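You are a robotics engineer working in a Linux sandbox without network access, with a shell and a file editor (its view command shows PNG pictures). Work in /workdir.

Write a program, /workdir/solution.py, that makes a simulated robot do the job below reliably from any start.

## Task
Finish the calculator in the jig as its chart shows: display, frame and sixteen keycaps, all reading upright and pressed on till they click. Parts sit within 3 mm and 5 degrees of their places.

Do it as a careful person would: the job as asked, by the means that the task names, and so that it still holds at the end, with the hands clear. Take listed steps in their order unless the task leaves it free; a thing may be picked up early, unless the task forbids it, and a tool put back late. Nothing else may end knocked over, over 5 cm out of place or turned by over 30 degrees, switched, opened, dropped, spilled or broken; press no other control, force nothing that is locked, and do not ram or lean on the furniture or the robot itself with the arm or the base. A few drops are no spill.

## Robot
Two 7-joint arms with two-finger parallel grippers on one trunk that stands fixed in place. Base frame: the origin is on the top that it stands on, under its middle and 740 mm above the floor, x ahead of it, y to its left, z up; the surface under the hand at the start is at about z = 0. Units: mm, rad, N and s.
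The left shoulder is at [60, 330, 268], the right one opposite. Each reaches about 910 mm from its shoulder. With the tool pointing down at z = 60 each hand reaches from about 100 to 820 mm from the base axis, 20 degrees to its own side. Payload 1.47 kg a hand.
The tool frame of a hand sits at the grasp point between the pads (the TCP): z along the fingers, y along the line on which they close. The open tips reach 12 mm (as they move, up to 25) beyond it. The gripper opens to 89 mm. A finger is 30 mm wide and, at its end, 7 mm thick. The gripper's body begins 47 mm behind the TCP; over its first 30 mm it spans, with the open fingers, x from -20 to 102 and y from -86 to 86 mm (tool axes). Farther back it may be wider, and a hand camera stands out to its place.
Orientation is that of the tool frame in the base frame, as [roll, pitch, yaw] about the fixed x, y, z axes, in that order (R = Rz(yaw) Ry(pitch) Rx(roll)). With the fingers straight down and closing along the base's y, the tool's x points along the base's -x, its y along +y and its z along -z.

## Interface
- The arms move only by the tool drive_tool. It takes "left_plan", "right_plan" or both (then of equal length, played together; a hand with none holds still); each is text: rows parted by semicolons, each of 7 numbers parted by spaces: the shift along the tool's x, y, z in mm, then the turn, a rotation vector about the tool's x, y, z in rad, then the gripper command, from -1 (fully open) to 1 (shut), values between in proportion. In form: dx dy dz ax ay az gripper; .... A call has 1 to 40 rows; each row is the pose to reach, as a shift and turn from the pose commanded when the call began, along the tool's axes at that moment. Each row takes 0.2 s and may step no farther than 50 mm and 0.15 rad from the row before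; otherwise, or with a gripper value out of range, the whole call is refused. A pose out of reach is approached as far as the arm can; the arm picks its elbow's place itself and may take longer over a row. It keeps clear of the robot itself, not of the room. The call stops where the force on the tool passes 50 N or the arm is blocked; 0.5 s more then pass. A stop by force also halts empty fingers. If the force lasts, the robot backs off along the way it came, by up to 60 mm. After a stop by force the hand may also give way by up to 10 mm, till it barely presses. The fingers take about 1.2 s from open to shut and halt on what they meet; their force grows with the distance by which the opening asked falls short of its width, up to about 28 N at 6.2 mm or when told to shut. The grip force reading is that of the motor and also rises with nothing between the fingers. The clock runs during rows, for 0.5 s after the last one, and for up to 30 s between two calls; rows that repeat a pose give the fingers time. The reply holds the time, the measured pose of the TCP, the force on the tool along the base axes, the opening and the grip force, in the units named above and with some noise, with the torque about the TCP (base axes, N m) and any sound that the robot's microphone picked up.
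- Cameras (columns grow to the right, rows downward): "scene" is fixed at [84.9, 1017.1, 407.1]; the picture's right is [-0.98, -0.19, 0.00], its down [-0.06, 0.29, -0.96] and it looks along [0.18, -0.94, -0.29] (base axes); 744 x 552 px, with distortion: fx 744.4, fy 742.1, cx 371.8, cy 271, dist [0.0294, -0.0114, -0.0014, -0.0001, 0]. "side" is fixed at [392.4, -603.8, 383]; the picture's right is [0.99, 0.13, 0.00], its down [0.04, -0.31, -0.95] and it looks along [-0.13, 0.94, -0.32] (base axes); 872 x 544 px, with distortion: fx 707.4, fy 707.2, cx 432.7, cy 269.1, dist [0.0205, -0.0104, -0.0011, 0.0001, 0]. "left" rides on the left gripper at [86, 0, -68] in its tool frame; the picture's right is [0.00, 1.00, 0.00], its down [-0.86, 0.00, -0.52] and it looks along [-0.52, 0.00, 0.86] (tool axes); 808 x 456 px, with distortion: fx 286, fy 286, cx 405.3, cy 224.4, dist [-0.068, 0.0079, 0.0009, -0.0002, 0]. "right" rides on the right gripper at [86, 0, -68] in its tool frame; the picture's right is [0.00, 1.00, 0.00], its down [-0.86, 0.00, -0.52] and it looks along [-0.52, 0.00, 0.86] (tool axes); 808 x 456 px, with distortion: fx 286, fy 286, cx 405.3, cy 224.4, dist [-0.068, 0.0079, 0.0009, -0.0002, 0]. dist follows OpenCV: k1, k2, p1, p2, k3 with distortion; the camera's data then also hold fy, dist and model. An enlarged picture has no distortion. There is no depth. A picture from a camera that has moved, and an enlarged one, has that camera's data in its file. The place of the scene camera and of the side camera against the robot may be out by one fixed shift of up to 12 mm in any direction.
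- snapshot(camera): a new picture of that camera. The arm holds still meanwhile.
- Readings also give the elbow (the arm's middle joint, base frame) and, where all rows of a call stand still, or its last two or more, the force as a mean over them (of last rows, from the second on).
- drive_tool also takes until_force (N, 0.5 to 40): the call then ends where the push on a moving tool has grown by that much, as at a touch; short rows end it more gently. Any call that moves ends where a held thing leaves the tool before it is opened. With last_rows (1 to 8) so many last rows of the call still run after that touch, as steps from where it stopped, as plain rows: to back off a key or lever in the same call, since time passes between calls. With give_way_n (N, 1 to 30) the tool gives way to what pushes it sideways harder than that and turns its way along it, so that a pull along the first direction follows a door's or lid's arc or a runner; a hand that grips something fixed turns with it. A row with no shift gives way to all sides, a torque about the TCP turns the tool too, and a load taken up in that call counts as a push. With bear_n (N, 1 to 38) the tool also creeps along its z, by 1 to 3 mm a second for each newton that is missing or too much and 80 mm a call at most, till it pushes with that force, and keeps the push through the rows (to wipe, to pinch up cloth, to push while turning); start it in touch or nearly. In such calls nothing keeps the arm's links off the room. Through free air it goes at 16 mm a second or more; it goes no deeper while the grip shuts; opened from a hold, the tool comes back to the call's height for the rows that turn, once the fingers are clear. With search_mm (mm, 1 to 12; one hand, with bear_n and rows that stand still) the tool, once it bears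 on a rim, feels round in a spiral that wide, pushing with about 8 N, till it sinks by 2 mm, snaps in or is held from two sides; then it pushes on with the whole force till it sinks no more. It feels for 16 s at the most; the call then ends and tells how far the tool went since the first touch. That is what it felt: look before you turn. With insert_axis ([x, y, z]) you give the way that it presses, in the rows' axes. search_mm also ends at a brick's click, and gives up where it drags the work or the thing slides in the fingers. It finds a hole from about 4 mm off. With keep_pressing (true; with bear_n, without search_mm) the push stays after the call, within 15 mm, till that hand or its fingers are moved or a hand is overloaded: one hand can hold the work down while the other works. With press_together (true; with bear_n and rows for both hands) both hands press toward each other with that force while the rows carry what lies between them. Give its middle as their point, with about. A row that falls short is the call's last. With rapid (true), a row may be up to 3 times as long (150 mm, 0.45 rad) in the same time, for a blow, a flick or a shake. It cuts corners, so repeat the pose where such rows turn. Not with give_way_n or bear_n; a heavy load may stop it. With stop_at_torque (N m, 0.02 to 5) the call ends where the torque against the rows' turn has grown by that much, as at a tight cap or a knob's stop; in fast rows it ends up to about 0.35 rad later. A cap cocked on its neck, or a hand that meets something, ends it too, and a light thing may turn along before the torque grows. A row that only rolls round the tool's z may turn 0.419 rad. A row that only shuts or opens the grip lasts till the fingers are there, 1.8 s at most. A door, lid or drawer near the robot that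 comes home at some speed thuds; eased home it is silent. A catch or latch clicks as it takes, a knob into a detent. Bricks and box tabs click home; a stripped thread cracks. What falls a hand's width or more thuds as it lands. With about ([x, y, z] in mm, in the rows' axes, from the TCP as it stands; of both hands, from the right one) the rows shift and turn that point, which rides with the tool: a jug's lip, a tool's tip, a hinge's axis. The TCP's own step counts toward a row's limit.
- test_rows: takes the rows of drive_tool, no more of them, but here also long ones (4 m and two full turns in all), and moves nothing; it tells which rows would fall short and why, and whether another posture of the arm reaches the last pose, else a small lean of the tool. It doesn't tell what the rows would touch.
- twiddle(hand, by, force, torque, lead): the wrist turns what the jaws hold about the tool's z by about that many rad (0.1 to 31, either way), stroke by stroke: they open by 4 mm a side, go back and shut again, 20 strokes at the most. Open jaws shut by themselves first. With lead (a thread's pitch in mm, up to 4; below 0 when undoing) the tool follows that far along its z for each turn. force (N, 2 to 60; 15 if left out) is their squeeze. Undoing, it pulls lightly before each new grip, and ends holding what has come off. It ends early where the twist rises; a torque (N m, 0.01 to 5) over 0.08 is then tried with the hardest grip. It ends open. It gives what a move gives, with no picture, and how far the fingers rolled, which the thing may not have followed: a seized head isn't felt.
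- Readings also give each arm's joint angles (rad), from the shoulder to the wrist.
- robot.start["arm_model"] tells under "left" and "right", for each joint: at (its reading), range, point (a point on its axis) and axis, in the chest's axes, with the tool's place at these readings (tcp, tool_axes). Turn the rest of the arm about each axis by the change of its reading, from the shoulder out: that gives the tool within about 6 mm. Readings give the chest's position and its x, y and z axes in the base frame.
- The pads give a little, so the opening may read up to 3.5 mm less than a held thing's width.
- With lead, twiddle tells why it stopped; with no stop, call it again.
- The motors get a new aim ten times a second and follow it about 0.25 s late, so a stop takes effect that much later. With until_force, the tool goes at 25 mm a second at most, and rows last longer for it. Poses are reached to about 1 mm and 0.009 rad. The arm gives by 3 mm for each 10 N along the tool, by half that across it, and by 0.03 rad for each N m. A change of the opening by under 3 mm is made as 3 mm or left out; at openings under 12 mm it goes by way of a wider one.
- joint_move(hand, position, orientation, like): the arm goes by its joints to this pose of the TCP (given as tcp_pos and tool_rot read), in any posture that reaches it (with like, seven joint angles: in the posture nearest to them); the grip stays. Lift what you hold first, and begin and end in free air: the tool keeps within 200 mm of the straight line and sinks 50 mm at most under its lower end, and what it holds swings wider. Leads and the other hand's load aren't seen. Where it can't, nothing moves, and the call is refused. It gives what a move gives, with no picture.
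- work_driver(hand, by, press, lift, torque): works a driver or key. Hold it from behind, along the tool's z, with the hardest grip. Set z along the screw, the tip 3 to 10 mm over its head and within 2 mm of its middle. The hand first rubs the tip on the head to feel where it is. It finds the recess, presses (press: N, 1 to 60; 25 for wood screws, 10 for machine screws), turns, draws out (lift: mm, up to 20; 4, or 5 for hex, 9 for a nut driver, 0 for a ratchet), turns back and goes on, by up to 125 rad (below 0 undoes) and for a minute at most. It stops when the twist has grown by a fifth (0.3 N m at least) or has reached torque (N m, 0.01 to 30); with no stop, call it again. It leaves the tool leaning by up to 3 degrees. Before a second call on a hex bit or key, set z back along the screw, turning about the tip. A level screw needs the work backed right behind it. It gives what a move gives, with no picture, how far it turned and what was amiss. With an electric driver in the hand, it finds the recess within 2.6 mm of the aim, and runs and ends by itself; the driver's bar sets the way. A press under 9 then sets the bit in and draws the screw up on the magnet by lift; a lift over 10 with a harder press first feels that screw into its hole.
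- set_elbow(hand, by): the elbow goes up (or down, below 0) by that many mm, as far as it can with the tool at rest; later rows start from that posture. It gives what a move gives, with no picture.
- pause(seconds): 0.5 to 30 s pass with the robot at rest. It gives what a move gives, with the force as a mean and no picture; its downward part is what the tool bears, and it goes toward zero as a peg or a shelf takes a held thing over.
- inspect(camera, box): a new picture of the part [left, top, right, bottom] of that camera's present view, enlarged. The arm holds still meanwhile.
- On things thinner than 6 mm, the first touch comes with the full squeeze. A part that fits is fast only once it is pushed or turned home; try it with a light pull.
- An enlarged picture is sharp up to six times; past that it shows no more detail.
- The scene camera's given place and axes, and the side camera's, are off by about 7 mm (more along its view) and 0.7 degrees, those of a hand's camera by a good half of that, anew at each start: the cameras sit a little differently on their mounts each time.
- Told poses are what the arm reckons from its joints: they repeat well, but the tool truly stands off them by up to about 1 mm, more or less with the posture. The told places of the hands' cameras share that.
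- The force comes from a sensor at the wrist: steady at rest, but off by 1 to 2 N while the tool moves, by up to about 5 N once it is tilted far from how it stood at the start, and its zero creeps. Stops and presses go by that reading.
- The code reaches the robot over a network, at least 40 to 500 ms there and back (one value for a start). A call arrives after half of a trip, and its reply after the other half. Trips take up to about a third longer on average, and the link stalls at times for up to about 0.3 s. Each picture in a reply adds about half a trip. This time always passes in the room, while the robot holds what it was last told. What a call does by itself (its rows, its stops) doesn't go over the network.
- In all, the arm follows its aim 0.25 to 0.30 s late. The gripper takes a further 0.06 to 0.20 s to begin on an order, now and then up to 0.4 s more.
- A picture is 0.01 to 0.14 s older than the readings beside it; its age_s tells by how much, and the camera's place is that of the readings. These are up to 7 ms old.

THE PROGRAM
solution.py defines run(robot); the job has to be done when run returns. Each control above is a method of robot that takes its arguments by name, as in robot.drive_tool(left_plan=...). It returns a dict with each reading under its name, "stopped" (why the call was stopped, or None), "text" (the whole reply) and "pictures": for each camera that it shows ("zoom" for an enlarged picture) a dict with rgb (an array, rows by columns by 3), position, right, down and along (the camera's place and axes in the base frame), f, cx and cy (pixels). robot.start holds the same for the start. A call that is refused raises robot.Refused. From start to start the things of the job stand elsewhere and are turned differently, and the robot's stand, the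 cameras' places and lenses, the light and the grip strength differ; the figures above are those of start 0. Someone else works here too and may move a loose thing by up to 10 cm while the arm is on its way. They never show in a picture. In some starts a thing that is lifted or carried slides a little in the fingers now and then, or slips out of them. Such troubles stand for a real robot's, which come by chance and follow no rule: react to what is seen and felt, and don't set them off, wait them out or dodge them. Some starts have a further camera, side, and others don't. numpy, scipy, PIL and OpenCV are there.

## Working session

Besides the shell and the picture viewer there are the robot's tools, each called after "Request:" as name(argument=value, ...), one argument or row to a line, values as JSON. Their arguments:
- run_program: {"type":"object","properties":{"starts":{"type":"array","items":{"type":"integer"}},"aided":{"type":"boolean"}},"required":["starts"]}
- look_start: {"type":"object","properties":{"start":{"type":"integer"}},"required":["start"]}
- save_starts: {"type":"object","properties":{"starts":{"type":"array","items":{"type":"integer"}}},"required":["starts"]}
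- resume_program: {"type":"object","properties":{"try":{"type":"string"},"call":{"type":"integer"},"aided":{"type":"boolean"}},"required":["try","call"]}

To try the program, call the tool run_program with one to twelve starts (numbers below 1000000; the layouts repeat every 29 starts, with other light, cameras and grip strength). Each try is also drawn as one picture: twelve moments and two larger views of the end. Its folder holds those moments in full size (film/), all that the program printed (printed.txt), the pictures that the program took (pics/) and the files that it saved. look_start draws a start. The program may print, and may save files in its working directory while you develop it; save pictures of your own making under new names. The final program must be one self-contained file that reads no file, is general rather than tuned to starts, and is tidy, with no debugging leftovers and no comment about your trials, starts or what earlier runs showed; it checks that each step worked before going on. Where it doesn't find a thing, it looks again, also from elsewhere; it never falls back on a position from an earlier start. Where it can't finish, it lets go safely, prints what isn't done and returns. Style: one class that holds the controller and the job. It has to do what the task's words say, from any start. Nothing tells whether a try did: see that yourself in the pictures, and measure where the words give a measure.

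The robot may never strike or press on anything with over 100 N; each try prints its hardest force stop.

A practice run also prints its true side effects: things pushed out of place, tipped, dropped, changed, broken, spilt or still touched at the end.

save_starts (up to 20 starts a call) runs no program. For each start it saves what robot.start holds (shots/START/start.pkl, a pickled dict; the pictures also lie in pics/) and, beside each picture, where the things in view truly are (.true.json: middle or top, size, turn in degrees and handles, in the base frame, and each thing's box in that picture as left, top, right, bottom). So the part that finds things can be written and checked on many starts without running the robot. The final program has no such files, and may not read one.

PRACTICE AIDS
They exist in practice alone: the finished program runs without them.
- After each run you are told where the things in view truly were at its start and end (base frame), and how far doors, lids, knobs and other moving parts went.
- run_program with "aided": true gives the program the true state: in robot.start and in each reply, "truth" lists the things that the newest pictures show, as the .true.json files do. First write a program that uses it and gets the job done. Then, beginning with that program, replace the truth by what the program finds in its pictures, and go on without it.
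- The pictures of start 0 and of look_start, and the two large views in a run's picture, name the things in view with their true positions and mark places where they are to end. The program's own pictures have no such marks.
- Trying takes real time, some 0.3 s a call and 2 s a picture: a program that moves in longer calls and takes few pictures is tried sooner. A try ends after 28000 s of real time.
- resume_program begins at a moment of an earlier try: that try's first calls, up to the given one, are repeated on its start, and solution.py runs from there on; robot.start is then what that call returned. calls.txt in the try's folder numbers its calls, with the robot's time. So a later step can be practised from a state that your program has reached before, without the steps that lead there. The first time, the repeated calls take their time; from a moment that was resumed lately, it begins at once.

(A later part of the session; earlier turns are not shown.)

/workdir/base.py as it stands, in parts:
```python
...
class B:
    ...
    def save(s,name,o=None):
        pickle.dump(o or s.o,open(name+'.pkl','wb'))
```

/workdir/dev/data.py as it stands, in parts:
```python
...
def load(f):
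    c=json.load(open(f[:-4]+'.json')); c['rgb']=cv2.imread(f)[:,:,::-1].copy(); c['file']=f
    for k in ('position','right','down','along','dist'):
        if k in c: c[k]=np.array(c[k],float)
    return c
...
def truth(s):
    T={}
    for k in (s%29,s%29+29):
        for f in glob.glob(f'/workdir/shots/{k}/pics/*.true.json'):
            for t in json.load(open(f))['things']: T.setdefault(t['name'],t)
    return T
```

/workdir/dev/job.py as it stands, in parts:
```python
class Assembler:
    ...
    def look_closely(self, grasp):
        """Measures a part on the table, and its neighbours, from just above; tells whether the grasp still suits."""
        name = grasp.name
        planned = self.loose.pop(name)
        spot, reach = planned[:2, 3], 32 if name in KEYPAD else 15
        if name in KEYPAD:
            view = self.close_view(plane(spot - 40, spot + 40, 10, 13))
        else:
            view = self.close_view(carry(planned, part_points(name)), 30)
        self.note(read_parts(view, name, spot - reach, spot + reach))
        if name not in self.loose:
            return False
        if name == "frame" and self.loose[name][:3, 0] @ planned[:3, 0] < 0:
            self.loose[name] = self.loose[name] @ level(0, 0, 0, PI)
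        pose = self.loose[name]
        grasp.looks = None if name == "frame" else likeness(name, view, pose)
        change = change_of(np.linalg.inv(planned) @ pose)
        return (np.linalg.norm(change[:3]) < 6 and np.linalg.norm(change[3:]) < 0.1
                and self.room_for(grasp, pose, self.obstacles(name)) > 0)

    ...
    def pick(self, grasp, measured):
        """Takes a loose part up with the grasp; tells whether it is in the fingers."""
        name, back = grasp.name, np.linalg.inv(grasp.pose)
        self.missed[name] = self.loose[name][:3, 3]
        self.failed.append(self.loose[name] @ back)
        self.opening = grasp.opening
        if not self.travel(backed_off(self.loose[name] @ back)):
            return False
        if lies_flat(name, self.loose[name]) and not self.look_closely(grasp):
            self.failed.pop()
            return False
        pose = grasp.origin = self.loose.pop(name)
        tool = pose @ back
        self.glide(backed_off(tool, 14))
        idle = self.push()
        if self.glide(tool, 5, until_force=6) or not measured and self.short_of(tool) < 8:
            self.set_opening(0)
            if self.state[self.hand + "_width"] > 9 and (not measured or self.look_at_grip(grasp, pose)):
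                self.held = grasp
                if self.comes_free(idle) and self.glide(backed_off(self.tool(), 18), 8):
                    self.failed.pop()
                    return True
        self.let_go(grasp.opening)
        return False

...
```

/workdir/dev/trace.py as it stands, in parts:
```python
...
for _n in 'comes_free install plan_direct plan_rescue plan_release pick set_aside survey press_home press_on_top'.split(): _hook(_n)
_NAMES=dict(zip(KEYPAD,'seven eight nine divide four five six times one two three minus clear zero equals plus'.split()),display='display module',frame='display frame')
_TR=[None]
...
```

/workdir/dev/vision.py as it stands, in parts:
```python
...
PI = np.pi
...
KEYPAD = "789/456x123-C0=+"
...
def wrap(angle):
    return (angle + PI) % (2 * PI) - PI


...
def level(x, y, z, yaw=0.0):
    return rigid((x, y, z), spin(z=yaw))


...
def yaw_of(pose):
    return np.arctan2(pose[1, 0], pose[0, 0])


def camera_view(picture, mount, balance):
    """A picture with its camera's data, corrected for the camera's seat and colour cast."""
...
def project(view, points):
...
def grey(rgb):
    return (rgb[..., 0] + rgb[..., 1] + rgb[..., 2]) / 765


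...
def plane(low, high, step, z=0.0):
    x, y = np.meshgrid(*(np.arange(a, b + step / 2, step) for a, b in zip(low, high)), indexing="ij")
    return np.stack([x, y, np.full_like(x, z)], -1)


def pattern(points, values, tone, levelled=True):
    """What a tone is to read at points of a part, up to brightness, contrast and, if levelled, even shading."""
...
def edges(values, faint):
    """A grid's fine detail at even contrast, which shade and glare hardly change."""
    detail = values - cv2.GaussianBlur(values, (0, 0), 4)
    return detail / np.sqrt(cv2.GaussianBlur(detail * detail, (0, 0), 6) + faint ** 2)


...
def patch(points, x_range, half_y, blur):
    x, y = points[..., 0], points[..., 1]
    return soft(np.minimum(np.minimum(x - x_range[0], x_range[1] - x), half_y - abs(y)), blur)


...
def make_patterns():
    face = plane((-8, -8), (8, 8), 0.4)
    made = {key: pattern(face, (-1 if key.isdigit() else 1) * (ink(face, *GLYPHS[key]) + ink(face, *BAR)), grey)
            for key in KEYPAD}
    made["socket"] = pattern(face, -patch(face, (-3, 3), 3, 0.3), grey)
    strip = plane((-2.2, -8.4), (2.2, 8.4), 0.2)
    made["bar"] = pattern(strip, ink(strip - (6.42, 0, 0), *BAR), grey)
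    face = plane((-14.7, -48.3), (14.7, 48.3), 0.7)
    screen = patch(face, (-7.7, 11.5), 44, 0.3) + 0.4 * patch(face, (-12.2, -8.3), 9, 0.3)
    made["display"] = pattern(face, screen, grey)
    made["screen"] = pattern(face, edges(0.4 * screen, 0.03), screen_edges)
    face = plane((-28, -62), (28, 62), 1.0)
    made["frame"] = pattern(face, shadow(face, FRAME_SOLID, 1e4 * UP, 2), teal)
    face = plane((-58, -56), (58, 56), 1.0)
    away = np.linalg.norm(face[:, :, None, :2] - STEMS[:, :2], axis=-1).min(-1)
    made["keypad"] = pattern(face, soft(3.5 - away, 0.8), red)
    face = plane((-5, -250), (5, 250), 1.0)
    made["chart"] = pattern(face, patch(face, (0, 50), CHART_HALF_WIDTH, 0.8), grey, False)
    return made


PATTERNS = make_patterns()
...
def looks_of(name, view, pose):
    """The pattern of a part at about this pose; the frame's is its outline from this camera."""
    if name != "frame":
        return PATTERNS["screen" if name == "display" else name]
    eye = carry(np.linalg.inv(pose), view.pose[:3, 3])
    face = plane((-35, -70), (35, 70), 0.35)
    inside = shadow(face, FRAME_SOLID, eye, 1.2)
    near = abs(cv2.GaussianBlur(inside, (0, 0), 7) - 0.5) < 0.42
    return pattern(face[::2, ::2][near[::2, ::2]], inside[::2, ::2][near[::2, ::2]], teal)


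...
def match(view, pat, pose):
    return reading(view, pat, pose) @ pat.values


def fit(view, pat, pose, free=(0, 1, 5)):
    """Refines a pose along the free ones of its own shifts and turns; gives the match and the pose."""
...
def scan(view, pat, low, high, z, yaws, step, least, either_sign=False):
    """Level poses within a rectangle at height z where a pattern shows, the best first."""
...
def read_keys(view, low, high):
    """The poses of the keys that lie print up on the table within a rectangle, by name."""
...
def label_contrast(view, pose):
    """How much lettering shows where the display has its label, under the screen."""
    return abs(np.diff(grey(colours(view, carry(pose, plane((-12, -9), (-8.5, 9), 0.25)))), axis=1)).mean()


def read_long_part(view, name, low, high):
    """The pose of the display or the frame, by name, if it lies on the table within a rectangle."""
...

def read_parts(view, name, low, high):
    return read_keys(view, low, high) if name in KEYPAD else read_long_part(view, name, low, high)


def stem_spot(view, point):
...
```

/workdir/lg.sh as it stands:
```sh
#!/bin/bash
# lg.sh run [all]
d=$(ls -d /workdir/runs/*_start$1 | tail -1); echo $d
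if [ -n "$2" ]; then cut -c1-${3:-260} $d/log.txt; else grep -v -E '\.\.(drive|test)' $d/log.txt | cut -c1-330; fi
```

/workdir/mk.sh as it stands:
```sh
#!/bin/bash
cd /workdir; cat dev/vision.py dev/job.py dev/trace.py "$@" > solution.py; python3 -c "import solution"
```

```bash
cd /workdir && ./lg.sh 76 all 250 | sed -n '/survey -1/,$p' | head -12;  ./ev.sh 60 61 67 69 70 72 73 79 | grep -v comes_free
```

```text
   68  194 survey -1 -> None 
   68  195 plan_direct display -> G(display w32.0 [ 0.    0.   17.05] r0.00/0.0) 
   82      ..drive 23  <[396.1 441.9 101.9] h0.89 p0.00> F [-0.1, 0.0, 0.0] w 43.2 q [ 0.1 -0.2 -0.4  2.6 -0.1  0.7  0.7] elb 564.9 
   85      ..drive 9  <[460.3 434.2  63.5] h1.64 p0.00> F [-0.1, -0.3, 0.0] w 43.2 q [ 0.1  0.1 -0.4  2.4  0.1  0.6  1.3] elb 552.9 
   86      ..drive 1  <[460.6 435.7  42.4] h1.64 p-0.00> F [0.0, -0.2, 0.1] w 43.2 q [ 0.1  0.2 -0.3  2.5  0.1  0.5  1.3] elb 548.2 
   88      STOPPED <[460.6 434.7  29. ] h1.64 p-0.00> stopped in row 3 (left hand): the force on the tool changed by as much as was asked; the commanded pose now li
   88      ..drive 3 {'until_force': 6} <[460.6 434.7  29. ] h1.64 p-0.00> F [-0.3, 0.2, 0.8] w 43.2 q [ 0.1  0.2 -0.3  2.5  0.2  0.5  1.3] elb 542.9 ["stopped in row 3 (left hand): the force on the tool changed by as much as was asked; the commanded
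   89      ..drive 2  <[460.7 434.7  29. ] h1.64 p-0.00> F [-0.3, 0.1, 0.7] w 43.2 q [ 0.1  0.2 -0.3  2.5  0.2  0.5  1.3] elb 542.9 
   90      ..drive 3  <[460.1 434.5  59.1] h1.64 p0.00> F [-0.1, 0.1, 0.2] w 43.2 q [ 0.1  0.1 -0.4  2.5  0.1  0.6  1.3] elb 552.0 
   90  205 pick G(display w32.0 [ 0.    0.   17.05] r0.00/0.0) True -> False 
   93      ..drive 11  <[422.3 436.  149.7] h2.68 p0.00> F [-0.1, -0.2, 0.1] w 88.3 q [ 0.  -0.2 -0.3  2.5 -0.1  0.9  2.4] elb 564.9 
   97      ..drive 15  <[421.3 434.8 150.2] h1.08 p0.00> F [-0.1, -0.1, 0.1] w 88.3 q [ 0.2 -0.2 -0.4  2.5 -0.1  0.8  0.9] elb 563.9 
== /workdir/runs/026_start60
 180 301 plan_direct 9 -> None
 180 322 plan_rescue 9 -> (9 w19.0 [-1.54 -0. 20.77] r-0.34/-0.0)
 229 360 bear_down 12 -0.2  (([352. , 456.3, 55.8]), 5)
 232 362 install 9 -> True
 341 481 plan_direct 1 -> None
 341 501 plan_rescue 1 -> (1 w19.0 [-1.54 -0. 20.77] r-0.34/0.0)
 393 539 bear_down 12 0.2  (([294.4, 511.9, 55.1]), 11)
 395 541 install 1 -> True
worst check    check 1.6 frame 0.66 [ 1.18 -0.37  0.  ]
The calculator is finished.
== /workdir/runs/026_start61
 409 561 plan_direct C -> None
 409 578 plan_rescue C -> (C w19.0 [-1.54 -0. 20.77] r-0.34/-0.0)
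 460 619 bear_down 12 -0.4  (([265.2, 511.2, 55.5]), 15)
 462 621 install C -> True
 462 625 plan_direct 0 -> None
 462 647 plan_rescue 0 -> (0 w19.0 [-1.54 -0. 20.77] r-0.34/0.0)
 519 687 bear_down 12 -0.4  (([265. , 483.3, 56.1]), 16)
 521 689 install 0 -> True
worst check    check 1.6 frame 0.64 [ 0.73 -0.83 -0.01]
The calculator is finished.
== /workdir/runs/026_start67
 440 536 plan_direct 2 -> (2 w19.0 [-1.01 -0. 20. ] r-0.20/0.0)
 464 554 take_aim -> <[294.7 490.5 57.5] h1.58 p-0.20> [[0.8, -0.1]]
 466 555 press_home -> False
 497 586 bear_down 12 0.0  (([294.5, 483.1, 55.8]), 12)
 500 588 install 2 -> True
worst check    check 1.6 frame 0.66 [ 1.65 -0.46  0.01]
The calculator is finished.
== /workdir/runs/026_start69
 203 324 plan_direct 9 -> None
 203 348 plan_rescue 9 -> (9 w19.0 [ 1.54 0. 20.77] r0.34/0.0)
 259 393 bear_down 12 -0.3  (([352.8, 155.4, 55.3]), 5)
 262 395 install 9 -> True
 283 420 plan_direct 4 -> None
 283 458 plan_rescue 4 -> (4 w19.0 [-1.54 0. 20.77] r-0.34/0.0)
 348 505 bear_down 12 -0.2  (([324. , 211.7, 55.2]), 7)
 350 508 install 4 -> True
 624 781 plan_direct + -> None
 624 795 plan_rescue + -> (+ w19.0 [-10. -0. 17.5] r0.00/0.0)
 645 802 move_elbow -40 -> None 0.4
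 647 803 move_elbow -60 -> None 0.4
 649 804 move_elbow 200 -> None 0.4
 653 806 pick (+ w19.0 [-10. -0. 17.5] r0.00/0.0) False -> False
 668 820 all_round + [254. 265. 13.] -> (([253.4, 264.4, 6.5]), 'tilt 0')
 672 821 plan_direct + -> None
 672 831 plan_rescue + -> (+ w19.0 [10. 0. 17.5] r-0.00/0.0)
 719 858 bear_down 12 0.3  (([265.5, 127.6, 55.2]), 18)
 722 860 install + -> True
worst check    check 1.6 frame 0.87 [ 0.69 -0.48 -0.  ]
The calculator is finished.
== /workdir/runs/026_start70
 327 441 plan_direct 6 -> (6 w19.0 [-1.01 -0. 20. ] r-0.20/0.0)
 338 447 move_elbow -40 -> None 0.4
 341 448 move_elbow -60 -> None 0.4
 343 449 move_elbow 200 -> None 0.4
 346 451 move_elbow -40 -> None 0.4
 348 453 move_elbow -60 -> None 0.4
 351 454 move_elbow 200 -> None 0.4
 354 456 pick (6 w19.0 [-1.01 -0. 20. ] r-0.20/0.0) True -> False
 373 481 all_round 6 [ 56. 179. 13.] -> (([ 55.3, 178.3, 6.5]), 'tilt 0') true [57.0, 178.0, 7.0] tilt 0
 373 490 plan_direct 6 -> (6 w19.0 [ 1.01 -0. 20. ] r0.20/-0.0)
 400 510 take_aim -> <[273.3 109.7 56.9] h-1.57 p0.20> [[0.5, -0.9]]
 404 515 bear_down 12 -0.7  (([273.4, 110.6, 57.3]), 9)
 407 517 install 6 -> True
 526 642 plan_direct - -> None
 526 667 plan_rescue - -> (- w19.0 [-2.16 -0. 21.05] r-0.48/0.0)
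 587 712 bear_down 12 -0.2  (([244.3, 77. , 56.1]), 14)
 590 713 install - -> True
worst check    check 1.6 + 0.89 [ 0.42 -0.35 -0.  ]
The calculator is finished.
== /workdir/runs/026_start72
 73 168 plan_direct display -> (display w32.0 [-1.01 -0. 19.55] r-0.20/0.0)
 92 177 move_elbow -40 -> None 0.42
 93 178 move_elbow -60 -> None 0.42
 95 178 move_elbow 200 -> None 0.42
 98 180 move_elbow -40 -> None 0.42
 99 182 move_elbow -60 -> None 0.42
 101 183 move_elbow 200 -> None 0.42
 104 185 pick (display w32.0 [-1.01 -0. 19.55] r-0.20/0.0) True -> False
 119 224 all_round display [219. 347. 11.] -> (([219. , 347. , 5.5]), 'tilt 0') true [219.0, 347.0, 6.0] tilt 0
 119 231 plan_direct display -> (display w32.0 [ 1.01 -0. 19.55] r0.20/-0.0)
 144 255 take_aim -> <[357.8 123.5 50.6] h-1.57 p0.20> [[0.2, -0.0], [0.3, -0.1], [0.3, -0.1], [0.3, -0.0]]
 147 259 bear_down 12 0.0  (([358.7, 123.4, 52. ]), 0)
 149 262 bear_down 28 0.0  (([357.9, 124.2, 50.8]), 1)
 151 264 install display -> True
 229 348 plan_direct 9 -> None
 229 368 plan_rescue 9 -> (9 w23.3 [ 4.09 -0. 18.65] r-0.34/-15.9)
 275 400 pick (9 w19.0 [-0. -0. 17.5] r-0.00/-0.0) True -> False
 290 420 bear_down 12 -0.3  (([301.7, 105.1, 55.8]), 5)
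 293 422 install 9 -> True
 331 468 plan_direct 5 -> None
 331 505 plan_rescue 5 -> (5 w19.0 [-2.16 -0. 21.05] r-0.48/0.0)
 386 546 bear_down 12 0.0  (([272.7, 133.1, 55.5]), 8)
 388 547 install 5 -> True
 602 767 plan_direct + -> (+ w19.0 [-1.01 0. 20. ] r-0.20/-0.0)
 607 770 pick (+ w19.0 [-1.01 0. 20. ] r-0.20/-0.0) True -> False
 623 788 all_round + [ 65. -107. 13.] -> (([ 79.8, -30.1, 6.5]), 'tilt 0')
 623 788 plan_direct + -> None
 623 802 plan_rescue + -> (+ w19.0 [-2.16 -0. 21.05] r-0.48/-0.0)
 679 838 bear_down 12 0.2  (([215.6, 77.4, 55.2]), 18)
 682 840 install + -> True
worst check    check 1.6 display 0.9 [ 0.35 -0.42 -0.  ]
The calculator is finished.
== /workdir/runs/026_start73
 140 248 plan_direct 7 -> None
 140 264 plan_rescue 7 -> (7 w19.0 [-1.54 -0. 20.77] r-0.34/-0.0)
 202 309 bear_down 12 0.1  (([352.5, 312.6, 55.5]), 3)
 205 311 install 7 -> True
 277 387 plan_direct 4 -> None
 277 415 plan_rescue 4 -> (4 w19.0 [-1.54 -0. 20.77] r-0.34/0.0)
 334 454 bear_down 12 0.1  (([323.8, 311.1, 55.3]), 7)
 336 456 install 4 -> True
worst check    check 1.6 frame 0.88 [ 0.4  -1.43 -0.  ]
The calculator is finished.
== /workdir/runs/026_start79
 465 604 plan_direct = -> None
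 465 620 plan_rescue = -> (= w19.0 [-1.54 0. 20.77] r-0.34/0.0)
 519 661 bear_down 12 -0.6  (([265.5, 256.4, 55.4]), 17)
 522 663 install = -> True
worst check    check 1.6 frame 0.85 [ 1.06 -0.45 -0.  ]
The calculator is finished.
```

```bash
cd /workdir && ./lg.sh 76 all 220 | sed -n '/survey -1/,$p' | grep -v "drive 1[0-9]  <\[4[23]" | sed -n 12,75p | cut -c1-200; python3 -c "
from PIL import Image
a=Image.open('runs/026_start75/pics/062_zoom.png'); b=Image.open('runs/026_start75/pics/079_zoom.png'); print(a.size,b.size)
m=Image.new('RGB',(max(a.width,b.width),a.height+b.height)); m.paste(a,(0,0)); m.paste(b,(0,a.height)); m.save('/tmp/m.png')"
```

```text
  104  227 plan_direct display -> G(display w32.0 [-0.   -0.   17.05] r-0.00/-0.0) 
  111      ..drive 8  <[459.5 435.9  63.3] h-1.50 p0.00> F [-0.2, -0.1, 0.3] w 43.2 q [ 0.7  0.2 -0.9  2.4  0.3  0.6 -2. ] elb 549.9 
  113      ..drive 1  <[460.4 435.9  42.3] h-1.50 p-0.00> F [-0.2, 0.2, 0.6] w 43.2 q [ 0.6  0.3 -0.8  2.4  0.4  0.6 -2. ] elb 542.0 
  114      ..drive 3 {'until_force': 6} <[461.2 435.3  28.7] h-1.51 p-0.00> F [-0.5, -0.1, 2.1] w 43.2 q [ 0.6  0.3 -0.8  2.4  0.4  0.5 -2.1] elb 536.0 
  116      ..drive 5  <[461.2 435.1  29.6] h-1.51 p0.00> F [-0.2, -0.9, 4.2] w 32.0 q [ 0.6  0.3 -0.8  2.4  0.4  0.5 -2.1] elb 537.1 
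  116      grip True G(display w32.0 [-0.3  -0.51 18.4 ] r-0.00/0.0) 0.971 true [ 0.1 -0.7 23.6] err [-0.5  0.2  0.3] tilt 0
  118      ..drive 4  <[460.4 435.   32.4] h-1.51 p0.00> F [-0.1, -0.6, -0.1] w 32.0 q [ 0.6  0.3 -0.8  2.4  0.4  0.5 -2.1] elb 538.0 
  118  237 comes_free 0.6 -> True 
  119      STOPPED <[460.  435.4  51.3] h-1.51 p0.00> stopped in row 3 (left hand): the held thing left the tool; the commanded pose is now the measured one
  119      ..drive 3  <[460.  435.4  51.3] h-1.51 p0.00> F [0.1, 0.1, -0.1] w 0.0 q [ 0.7  0.2 -0.9  2.4  0.4  0.6 -2. ] elb 544.8 ['stopped in row 3 (left hand): the held thing left the tool; the com
  122      ..drive 5  <[460.1 435.4  51.2] h-1.51 p0.00> F [0.1, 0.1, 0.0] w 43.2 q [ 0.7  0.2 -0.9  2.4  0.4  0.6 -2. ] elb 545.1 
  123      ..drive 3  <[459.7 435.   81.1] h-1.51 p0.00> F [0.0, 0.1, 0.0] w 43.2 q [ 0.7  0.1 -1.   2.4  0.2  0.6 -1.9] elb 555.9 
  123  240 pick G(display w32.0 [-0.3  -0.51 18.4 ] r-0.00/0.0) True -> False 
  125      ..drive 8  <[422.  435.8 150.3] h-2.12 p-0.00> F [0.2, 0.0, 0.1] w 88.8 q [ 0.7 -0.4 -1.   2.5 -0.4  0.9 -2.1] elb 552.1 
  136  261 all_round display [460. 435.  44.] -> (array([461.8, 436.5,   5.5]), 'tilt 0') true [461.0, 436.0, 6.0] tilt 0
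  136  265 plan_direct display -> G(display w32.0 [ 0.    0.   17.05] r0.00/0.0) 
  146      ..drive 11  <[462.1 435.2  63.5] h1.67 p-0.01> F [-0.1, 0.0, 0.2] w 43.2 q [ 0.1  0.1 -0.3  2.4  0.1  0.6  1.3] elb 553.0 
  148      ..drive 1  <[462.1 437.2  42.5] h1.67 p0.00> F [0.1, -0.2, 0.4] w 43.2 q [ 0.1  0.2 -0.3  2.4  0.1  0.5  1.3] elb 547.0 
  149      STOPPED <[463.2 436.4  36.7] h1.67 p0.00> stopped in row 3 (left hand): the force on the tool changed by as much as was asked; the commanded pose now li
  149      ..drive 3 {'until_force': 6} <[463.2 436.4  36.7] h1.67 p0.00> F [-0.8, -0.8, 2.9] w 43.2 q [ 0.1  0.2 -0.4  2.4  0.2  0.5  1.3] elb 545.0 ["stopped in row 3 (left hand): the force on the t
  150      ..drive 2  <[462.2 436.4  36.8] h1.67 p0.00> F [0.2, -0.7, 2.9] w 43.2 q [ 0.1  0.2 -0.4  2.5  0.2  0.5  1.3] elb 545.1 
  151      ..drive 3  <[461.2 436.5  65.5] h1.67 p0.00> F [-0.1, -0.3, 0.1] w 43.2 q [ 0.2  0.1 -0.4  2.4  0.1  0.6  1.3] elb 553.1 
  151  272 pick G(display w32.0 [ 0.    0.   17.05] r0.00/0.0) True -> False 
  166  298 all_round display [462. 436.  11.] -> (array([461.6, 436.8,   5.5]), 'tilt 0') true [461.0, 436.0, 6.0] tilt 0
  166  302 plan_direct display -> G(display w32.0 [-1.01 -0.   19.55] r-0.20/0.0) 
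  179      ..drive 23  <[421.1 444.7  93.5] h0.41 p-0.00> F [0.0, -0.1, 0.1] w 42.8 q [ 0.4 -0.1 -0.7  2.6 -0.1  0.7  0.2] elb 563.0 
  182      ..drive 15  <[460.6 448.6  65.2] h1.66 p-0.20> F [-0.1, 0.0, 0.2] w 42.8 q [ 0.4  0.2 -0.7  2.4  0.5  0.7  0.9] elb 547.1 
  184      ..drive 1  <[461.2 443.9  43.8] h1.66 p-0.20> F [0.2, 0.0, 0.2] w 42.8 q [ 0.3  0.3 -0.7  2.4  0.6  0.7  0.9] elb 540.0 
  186      STOPPED <[461.6 441.7  35. ] h1.67 p-0.20> stopped in row 3 (left hand): the force on the tool changed by as much as was asked; the commanded pose now li
  186      ..drive 3 {'until_force': 6} <[461.6 441.7  35. ] h1.67 p-0.20> F [-0.7, 0.0, 2.8] w 42.8 q [ 0.3  0.3 -0.7  2.4  0.6  0.7  0.9] elb 537.3 ["stopped in row 3 (left hand): the force on the t
  187      ..drive 2  <[461.5 441.7  35. ] h1.67 p-0.20> F [-0.7, 0.0, 2.9] w 42.8 q [ 0.3  0.3 -0.7  2.4  0.6  0.7  0.9] elb 536.9 
  188      ..drive 3  <[460.3 447.5  64.5] h1.67 p-0.20> F [0.2, -0.2, 0.3] w 42.8 q [ 0.4  0.2 -0.7  2.4  0.5  0.7  0.9] elb 548.1 
  188  311 pick G(display w32.0 [-1.01 -0.   19.55] r-0.20/0.0) True -> False 
  202  339 all_round display [462. 437.  11.] -> (array([461.7, 436.5,   5.5]), 'tilt 0') true [461.0, 436.0, 6.0] tilt 0
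  202  343 plan_direct display -> G(display w32.0 [-0.   -0.   17.05] r-0.00/-0.0) 
  213      ..drive 8  <[460.9 436.5  62.3] h-1.48 p-0.00> F [-0.5, 0.3, 0.3] w 43.7 q [ 1.5 -0.6 -1.8  2.4 -0.8  0.8 -1.1] elb 504.1 
  214      ..drive 1  <[461.8 435.7  43.1] h-1.47 p0.00> F [-0.1, 0.0, 0.2] w 43.7 q [ 1.6 -0.6 -1.9  2.4 -0.9  0.8 -1.1] elb 498.9 
  216      STOPPED <[463. 436.  36.] h-1.48 p0.00> stopped in row 4 (left hand): the force on the tool changed by as much as was asked; the commanded pose now li
  216      ..drive 4 {'until_force': 6} <[463. 436.  36.] h-1.48 p0.00> F [-0.4, -0.1, 1.6] w 43.7 q [ 1.6 -0.6 -1.9  2.4 -0.9  0.8 -1.1] elb 496.1 ["stopped in row 4 (left hand): the force on the too
  217      ..drive 2  <[462.8 436.5  35.9] h-1.48 p0.00> F [0.3, -0.8, 2.8] w 43.7 q [ 1.6 -0.6 -1.9  2.4 -0.9  0.8 -1.1] elb 496.2 
  218      ..drive 3  <[461.6 436.5  65.5] h-1.48 p-0.00> F [0.1, 0.0, 0.1] w 43.7 q [ 1.5 -0.6 -1.8  2.4 -0.8  0.8 -1.1] elb 506.0 
  218  349 pick G(display w32.0 [-0.   -0.   17.05] r-0.00/-0.0) True -> False 
  220      ..drive 8  <[421.6 437.1 150.2] h-2.11 p0.01> F [-0.1, 0.0, 0.4] w 88.8 q [ 1.1 -0.8 -1.3  2.4 -0.8  1.1 -1.8] elb 490.1 
  232  366 all_round display [462. 437.  11.] -> (array([461.7, 436.5,   5.5]), 'tilt 0') true [461.0, 436.0, 6.0] tilt 0
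  232  369 plan_direct display -> G(display w32.0 [ 1.01 -0.   19.55] r0.20/-0.0) 
  242      ..drive 23  <[421.6 443.4  97.9] h0.18 p-0.00> F [-0.1, -0.3, 0.0] w 43.2 q [ 0.7 -0.1 -1.   2.5 -0.2  0.7  0. ] elb 562.1 
  246      ..drive 18  <[460.7 448.7  64.8] h-1.48 p0.20> F [0.0, -0.2, 0.5] w 43.2 q [ 0.7  0.3 -1.   2.3  0.6  0.8 -2.3] elb 540.0 
  248      ..drive 1  <[460.2 444.   43.4] h-1.48 p0.20> F [0.2, 0.0, 0.3] w 43.2 q [ 0.6  0.4 -0.9  2.4  0.7  0.8 -2.4] elb 532.2 
  249      STOPPED <[462.8 442.8  34.7] h-1.48 p0.20> stopped in row 3 (left hand): the force on the tool changed by as much as was asked; the commanded pose now li
  249      ..drive 3 {'until_force': 6} <[462.8 442.8  34.7] h-1.48 p0.20> F [-0.8, 0.0, 2.5] w 43.2 q [ 0.6  0.4 -0.9  2.4  0.8  0.7 -2.4] elb 529.2 ["stopped in row 3 (left hand): the force on the t
  250      ..drive 2  <[462.7 442.9  34.7] h-1.48 p0.20> F [-0.4, 0.1, 2.5] w 43.2 q [ 0.6  0.4 -0.9  2.4  0.8  0.7 -2.4] elb 529.2 
  251      ..drive 3  <[461.1 449.   64.1] h-1.48 p0.20> F [-0.1, -0.3, 0.3] w 43.2 q [ 0.6  0.3 -1.   2.4  0.6  0.8 -2.3] elb 541.0 
  251  380 pick G(display w32.0 [ 1.01 -0.   19.55] r0.20/-0.0) True -> False 
  265  403 all_round display [462. 437.  11.] -> (array([461.7, 436.5,   5.5]), 'tilt 0') true [461.0, 436.0, 6.0] tilt 0
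  265  406 plan_direct display -> G(display w32.0 [ 1.01  0.   19.55] r0.20/0.0) 
  277      ..drive 13  <[462.6 424.4  65.1] h1.66 p0.20> F [-0.4, 0.0, 0.2] w 43.2 q [ 0.2  0.1 -0.4  2.5 -0.3  0.6  1.7] elb 553.1 
  278      ..drive 1  <[462.5 429.4  44.5] h1.67 p0.20> F [-0.2, -0.2, 0.2] w 43.2 q [ 0.2  0.2 -0.4  2.5 -0.3  0.5  1.7] elb 548.0 
  280      STOPPED <[463.  430.7  37.9] h1.67 p0.20> stopped in row 3 (left hand): the force on the tool changed by as much as was asked; the commanded pose now li
  280      ..drive 3 {'until_force': 6} <[463.  430.7  37.9] h1.67 p0.20> F [-0.4, -0.2, -0.1] w 43.2 q [ 0.2  0.2 -0.4  2.5 -0.3  0.5  1.7] elb 546.0 ["stopped in row 3 (left hand): the force on the 
  281      ..drive 2  <[462.8 430.8  37.7] h1.67 p0.20> F [-0.6, 0.1, -0.1] w 43.2 q [ 0.2  0.2 -0.4  2.5 -0.3  0.5  1.7] elb 546.2 
  282      ..drive 3  <[462.7 424.3  67.8] h1.66 p0.20> F [0.1, -0.2, -0.2] w 43.2 q [ 0.2  0.1 -0.4  2.5 -0.3  0.6  1.7] elb 554.0 
  282  414 pick G(display w32.0 [ 1.01  0.   19.55] r0.20/0.0) True -> False 
  296  453 all_round display [462. 436.  11.] -> (array([461.8, 436.7,   5.5]), 'tilt 0') true [461.0, 436.0, 6.0] tilt 0
  296  457 plan_direct display -> G(display w32.0 [-1.01 -0.   19.55] r-0.20/-0.0) 
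(808, 455) (808, 455)
```

View /tmp/m.png

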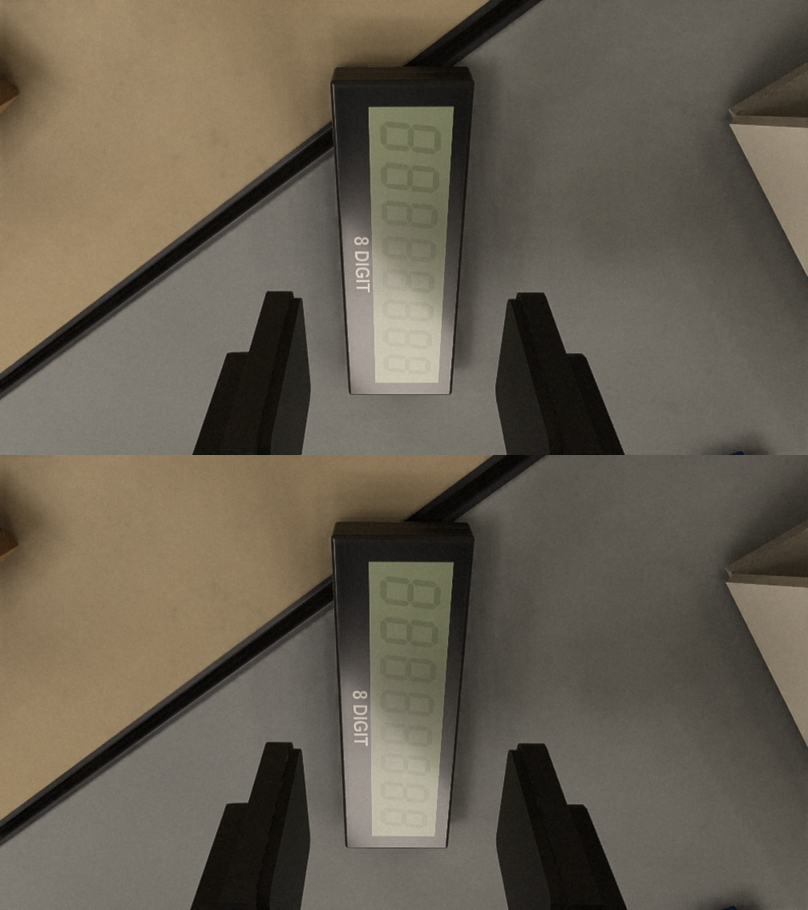

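```bash
cd /workdir && cat dev/data.py; ls runs/026_start76/pics | sed -n 60,100p | tr '\n' ' '; grep -n "inspect\|until" runs/026_start76/calls.txt | sed -n 17,30p | cut -c1-150
```

```text
import numpy as np, cv2, json, glob, re
def load(f):
    c=json.load(open(f[:-4]+'.json')); c['rgb']=cv2.imread(f)[:,:,::-1].copy(); c['file']=f
    for k in ('position','right','down','along','dist'):
        if k in c: c[k]=np.array(c[k],float)
    return c
def survey(d):
    fs=sorted(glob.glob(d+'/pics/*.png')); return np.load(d+'/calib.npy'),[load(f) for f in fs[-15:]]
def truth(s):
    T={}
    for k in (s%29,s%29+29):
        for f in glob.glob(f'/workdir/shots/{k}/pics/*.true.json'):
            for t in json.load(open(f))['things']: T.setdefault(t['name'],t)
    return T
066_zoom.png 068_zoom.json 068_zoom.png 071_zoom.json 071_zoom.png 073_zoom.json 073_zoom.png 078_zoom.json 078_zoom.png 083_zoom.json 083_zoom.png 090_zoom.json 090_zoom.png 092_zoom.json 092_zoom.png 095_zoom.json 095_zoom.png 097_zoom.json 097_zoom.png 102_zoom.json 102_zoom.png 109_zoom.json 109_zoom.png 111_zoom.json 111_zoom.png 114_zoom.json 114_zoom.png 116_zoom.json 116_zoom.png 122_zoom.json 122_zoom.png 129_zoom.json 129_zoom.png 132_zoom.json 132_zoom.png 134_zoom.json 134_zoom.png 136_zoom.json 136_zoom.png 141_zoom.json 141_zoom.png 38:38 74.2 s inspect
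39:39 75.0 s inspect
40:40 76.0 s inspect
45:45 84.7 s inspect
51:51 93.0 s inspect
53:53 96.8 s inspect
55:55 100.5 s inspect
57:57 104.3 s inspect
61:61 111.5 s inspect
65:65 116.1 s inspect
71:71 125.1 s inspect
73:73 128.9 s inspect
75:75 132.6 s inspect
77:77 136.4 s inspect
```

```bash
cd /workdir && ls runs/026_start76/pics | grep png | sed -n 24,45p | tr '\n' ' '; python3 -c "
from PIL import Image
import glob
fs=['runs/026_start76/pics/%s_zoom.png'%n for n in ('060','066','078','083')]
ims=[Image.open(f) for f in fs]
m=Image.new('RGB',(1616,920))
for i,a in enumerate(ims): m.paste(a,(808*(i%2),460*(i//2)))
m.resize((1212,690)).save('/tmp/m.png')"
```

```text
047_left.png 048_zoom.png 050_zoom.png 051_zoom.png 052_zoom.png 058_zoom.png 066_zoom.png 068_zoom.png 071_zoom.png 073_zoom.png 078_zoom.png 083_zoom.png 090_zoom.png 092_zoom.png 095_zoom.png 097_zoom.png 102_zoom.png 109_zoom.png 111_zoom.png 114_zoom.png 116_zoom.png 122_zoom.png Traceback (most recent call last):
  File "<string>", line 5, in <module>
    ims=[Image.open(f) for f in fs]
         ~~~~~~~~~~^^^
    fp = builtins.open(filename, "rb")
FileNotFoundError: [Errno 2] No such file or directory: 'runs/026_start76/pics/060_zoom.png'
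```

View /tmp/m.png

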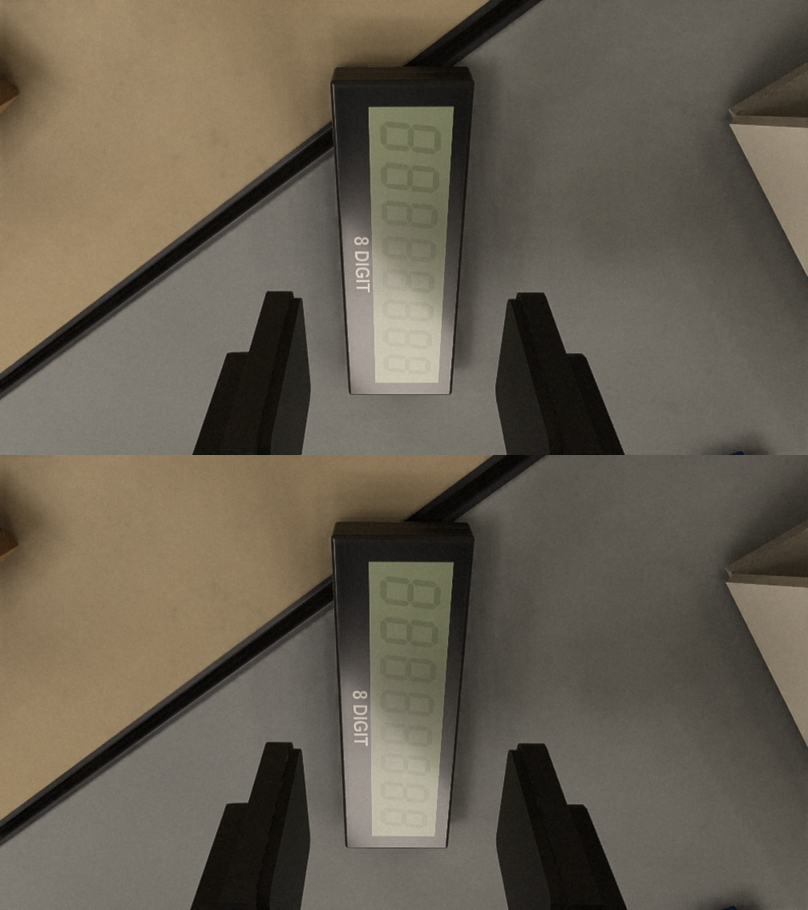

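```bash
cd /workdir && python3 -c "
from PIL import Image
import glob
fs=['runs/026_start76/pics/%s_zoom.png'%n for n in ('058','066','083','102')]
ims=[Image.open(f) for f in fs]
m=Image.new('RGB',(1616,920))
for i,a in enumerate(ims): m.paste(a,(808*(i%2),460*(i//2)))
m.resize((1212,690)).save('/tmp/m.png')"
```

```text
(no output)
```

View /tmp/m.png

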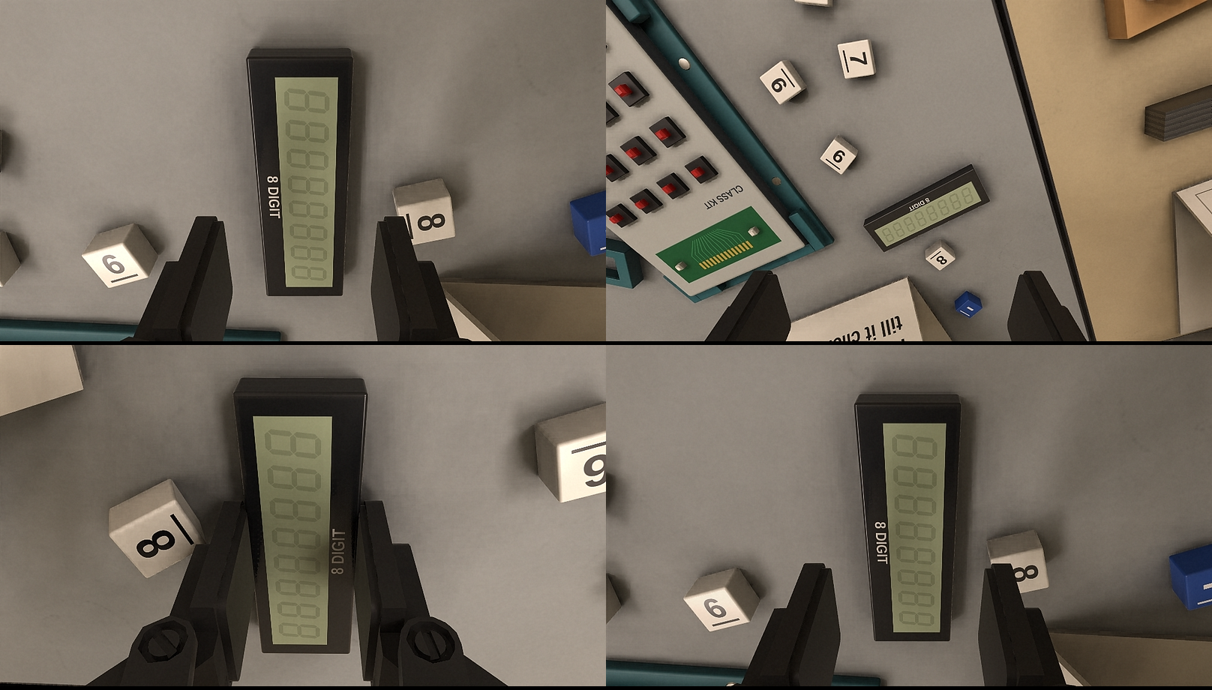

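```bash
cd /workdir && grep -h "calibrate" runs/026_start75/log.txt runs/026_start76/log.txt; cat > dev/t_glare.py <<'E'
import sys,re; sys.path[:0]=['/workdir/dev']
from vision import *
from data import load
import glob
d='/workdir/runs/026_start75'
l=[x for x in open(d+'/log.txt') if 'calibrate' in x][0]
mount=np.array(re.findall(r'array\(\[([^\]]*)\]',l)[-1].split(','),float)
for n in ('062','079','095'):
    v=camera_view(load(f'{d}/pics/{n}_zoom.png'),mount,np.ones(3))
    low,high=np.array([448.5,398.3])-15,np.array([448.5,398.3])+15
    r=scan(v, PATTERNS['display'], low, high, 11, np.arange(0, PI, PI / 36), 1.5, 0.1)[:4]
    print(n,[(p[:2,3].round(1),round(np.degrees(yaw_of(p)))) for p in r],[round(match(v,PATTERNS['display'],p),2) for p in r])
    for yaw in (-38,142):
        p=level(448.5,398.3,11,np.radians(yaw))
        s,p=fit(v,PATTERNS['screen'],p); print('  ',yaw,round(s,2),p[:2,3].round(1),round(np.degrees(yaw_of(p)),1),label_contrast(v,p), round(match(v,PATTERNS['display'],p),2))
    print(read_long_part(v,'display',low,high))
E
python3 dev/t_glare.py
```

```text
   37   45 calibrate -> None (array([308.7 , 170.14]), np.float64(0.0), array([-3.175, -2.67 , -4.825, -0.004, -0.006, -0.005]))
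   33   45 calibrate -> None (array([308.66, 269.99]), np.float64(-0.0003), array([ 3.869,  2.374, -4.44 , -0.009,  0.002,  0.   ]))
062 [(array([433.5, 383.3]), 140)] [np.float64(0.48)]
   -38 0.89 [448.2 397.9] -37.7 0.036367718 0.81
   142 0.24 [447.4 398.5] 137.6 0.0030363966 0.65
{}
079 [(array([433.5, 383.3]), 145)] [np.float64(0.48)]
   -38 0.88 [448.5 398.3] -37.7 0.035192642 0.81
   142 0.3 [448.  398.7] 136.8 0.003095336 0.65
{}
095 [(array([433.5, 383.3]), 140)] [np.float64(0.47)]
   -38 0.89 [448.5 398. ] -37.7 0.03619685 0.82
   142 0.21 [447.5 398.8] 138.3 0.0027763848 0.65
{}
```

```bash
cd /workdir && cat > dev/t_glare2.py <<'E'
import sys,re; sys.path[:0]=['/workdir/dev']
from vision import *
from data import load,truth
import glob,os
face = plane((-15, -48), (15, 48), 1.5)
screen = patch(face, (-7.7, 11.5), 44, 0.3) + 0.4 * patch(face, (-12.2, -8.3), 9, 0.3)
big = plane((-24, -57), (24, 57), 1.5)
def green(rgb): return (rgb[...,1]-rgb[...,2])/255
def hp(rgb):
    v=grey(rgb) + (rgb[..., 1] - rgb[..., 2]) / 128
    return v-cv2.GaussianBlur(v,(0,0),5)
P={'grey':PATTERNS['display'],'edges':pattern(face,edges(0.4*screen,0.03),screen_edges),'plainedges':pattern(face,screen,screen_edges),'hp':pattern(face,screen,hp)}
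res={k:[] for k in P}
for d in sorted(glob.glob('/workdir/runs/02[56]_start*')):
    s=int(d.split('start')[1]); T=truth(s)['display module']; c=np.array(T['centre'] if 'centre' in T else T['middle'])
    l=[x for x in open(d+'/log.txt') if 'calibrate' in x][0]
    mount=np.array(re.findall(r'array\(\[([^\]]*)\]',l)[-1].split(','),float)
    fs=sorted(glob.glob(d+'/pics/*.png'))
    fs=[f for f in fs if 30<int(os.path.basename(f).split('_')[0])<75 and not f.endswith(('scene.png','side.png','right.png'))]
    for f in fs:
        v=camera_view(load(f),mount,np.ones(3))
        px=project(v,c+np.array([[60,60,5],[-60,60,5],[60,-60,5],[-60,-60,5]])*[0.7,0.7,1])
        if (px<0).any() or (px>v.rgb.shape[1::-1]).any(): continue
        yaw=np.radians(T['turn']+90) if 'turn' in T else np.radians(T['yaw']+90)
        sc,p=fit(v,PATTERNS['screen'],level(c[0],c[1],11,yaw))
        if sc<0.76: continue
        row=[]
        for k,pat in P.items():
            r=scan(v,pat,c[:2]-140,c[:2]+140,11,np.arange(0,PI,PI/36),1.5,0.25)
            ok=[i for i,q in enumerate(r) if np.linalg.norm(q[:2,3]-p[:2,3])<8 and abs(wrap(2*(yaw_of(q)-yaw_of(p))))<0.25]
            res[k].append(ok[0] if ok else 99); row.append(res[k][-1])
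        if max(row)>0: print(f[-28:],round(sc,2),row)
for k,r in res.items(): r=np.array(r); print(k,len(r),(r==0).sum(),(r<4).sum())
E
python3 -c "
import sys; sys.path[:0]=['dev']
from data import truth
print(truth(3)['display module'])"; time python3 dev/t_glare2.py
```

```text
{'name': 'display module', 'centre': [446.0, 637.0, 6.0], 'size': [100.0, 32.0, 11.0], 'yaw': -85.0, 'tilt': 0, 'foot_top_z': [0.0, 11.0], 'box': [150, 384, 213, 441]}
25_start82/pics/058_zoom.png 0.9 [99, 0, 0, 0]
26_start69/pics/032_left.png 0.83 [1, 0, 0, 0]
26_start69/pics/061_zoom.png 0.89 [1, 0, 0, 0]
26_start69/pics/066_zoom.png 0.87 [1, 0, 0, 0]
26_start75/pics/062_zoom.png 0.89 [99, 0, 0, 0]
grey 134 129 132
edges 134 134 134
plainedges 134 134 134
hp 134 134 134
real	6m30.929s
user	6m28.506s
sys	0m0.579s
```

```bash
cd /workdir && sed -e "s/^P={.*/P={'screen':PATTERNS['screen']}/" -e "s/c\[:2\]-140,c\[:2\]+140,11,np.arange(0,PI,PI\/36),1.5,0.25/c[:2]-100,c[:2]+100,11,np.arange(0,PI,PI\/36),1.5,0.45/" dev/t_glare2.py > dev/t_glare3.py; time python3 dev/t_glare3.py
```

```text
screen 134 134 134
real	1m47.788s
user	1m47.283s
sys	0m0.538s
```

```bash
cd /workdir && cp dev/job.py dev/job_v3.py && cp dev/vision.py dev/vision_v3.py && python3 - <<'E'
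import re
p='dev/vision.py'; s=open(p).read()
s=s.replace('''    made["display"] = pattern(face, screen, grey)
    made["screen"] = pattern(face, edges(0.4 * screen, 0.03), screen_edges)
''','''    made["display"] = pattern(face, edges(0.4 * screen, 0.03), screen_edges)
''')
s=s.replace('''        return PATTERNS["screen" if name == "display" else name]''','''        return PATTERNS[name]''')
s=s.replace('''def read_parts(view, name, low, high):
    return read_keys(view, low, high) if name in KEYPAD else read_long_part(view, name, low, high)
''','''def read_parts(view, name, low, high):
    """The poses of the named part and of the keys around it within a rectangle."""
    return read_keys(view, low, high) | ({} if name in KEYPAD else read_long_part(view, name, low, high))
''')
open(p,'w').write(s)
p='dev/job.py'; s=open(p).read()
s=s.replace("32 if name in KEYPAD else 15","32 if name in KEYPAD else 50")
s=s.replace('''not self.look_closely(grasp):
            self.failed.pop()
            return False''','''not self.look_closely(grasp):
            return False''')
open(p,'w').write(s)
E
diff dev/job.py dev/job_v3.py; diff dev/vision.py dev/vision_v3.py; cat dev/t_box.py; sed -n 1,40p dev/boxes.py | head -5; ls dev/*.pkl dev/*.npy 2>/dev/null; grep -l "box display" runs/*/log.txt
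```

```text
307c307
<         spot, reach = planned[:2, 3], 32 if name in KEYPAD else 50
---
>         spot, reach = planned[:2, 3], 32 if name in KEYPAD else 15
502a503
>             self.failed.pop()
226c226,227
<     made["display"] = pattern(face, edges(0.4 * screen, 0.03), screen_edges)
---
>     made["display"] = pattern(face, screen, grey)
>     made["screen"] = pattern(face, edges(0.4 * screen, 0.03), screen_edges)
244c245
<         return PATTERNS[name]
---
>         return PATTERNS["screen" if name == "display" else name]
353,354c354
<     """The poses of the named part and of the keys around it within a rectangle."""
<     return read_keys(view, low, high) | ({} if name in KEYPAD else read_long_part(view, name, low, high))
---
>     return read_keys(view, low, high) if name in KEYPAD else read_long_part(view, name, low, high)
import time
from strays import *; from boxes import *
np.set_printoptions(suppress=True,precision=1)
ims=[]
for c in cases(*sys.argv[1:]):
    if c.true is None: continue
    t=np.array(c.true['centre'])
    if np.linalg.norm(t[:2]-c.spot[:2])>80: continue
    spots=np.vstack([plane(c.spot[:2]-75,c.spot[:2]+75,2.5,z).reshape(-1,3) for z in np.arange(7,48,2.5)])
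    loc=carry(np.linalg.inv(c.board),spots); gap=np.maximum(abs(loc[:,:2]-(32,0))-(109,81),0).max(1)
    spots=spots[np.where(gap>12,spots[:,2]<23,(spots[:,2]>26)|(gap>0))]
    known=[carry(p,(0,0,-6.5)) for n,p in c.loose.items() if n!=c.name]+[carry(c.board@level(*SEAT[n]),(0,0,-6.5)) for n in c.seated]
    known+=[np.array(x['centre']) for n,x in c.truth.items() if x is not c.true]
    t0=time.time(); s,p=find_box(c.views,c.name,spots,np.array(known) if len(c.name)==1 else np.zeros((0,3))); top=top_of(c.views,c.name,p)
    print(c.file,c.name,'%.2f'%s,p[:3,3]-t,'tilt %.0f/%s'%(np.degrees(np.arccos(top[2,2])),c.true.get('tilt')),'t %.1f'%(time.time()-t0))
    if len(c.name)>1:
        im,f=crop(c.views[0],t,75,300); im=im.clip(0,255).astype(np.uint8).copy(); q=f(carry(p,CORNERS*SIZE[c.name]))
        for a,b in EDGES: cv2.line(im,tuple(int(x) for x in q[a]),tuple(int(x) for x in q[b]),(255,255,0),1)
        ims.append(im)
if ims:
    ims+=[np.zeros_like(ims[0])]*(-len(ims)%4); cv2.imwrite('/tmp/a.png',np.vstack([np.hstack(ims[i:i+4]) for i in range(0,len(ims),4)])[:,:,::-1])
from vision import *
from scipy.ndimage import map_coordinates
from scipy.spatial import cKDTree

CORNERS = np.array([[x, y, z] for x in (-0.5, 0.5) for y in (-0.5, 0.5) for z in (-0.5, 0.5)])
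dev/means.npy
runs/025_start76/log.txt
```

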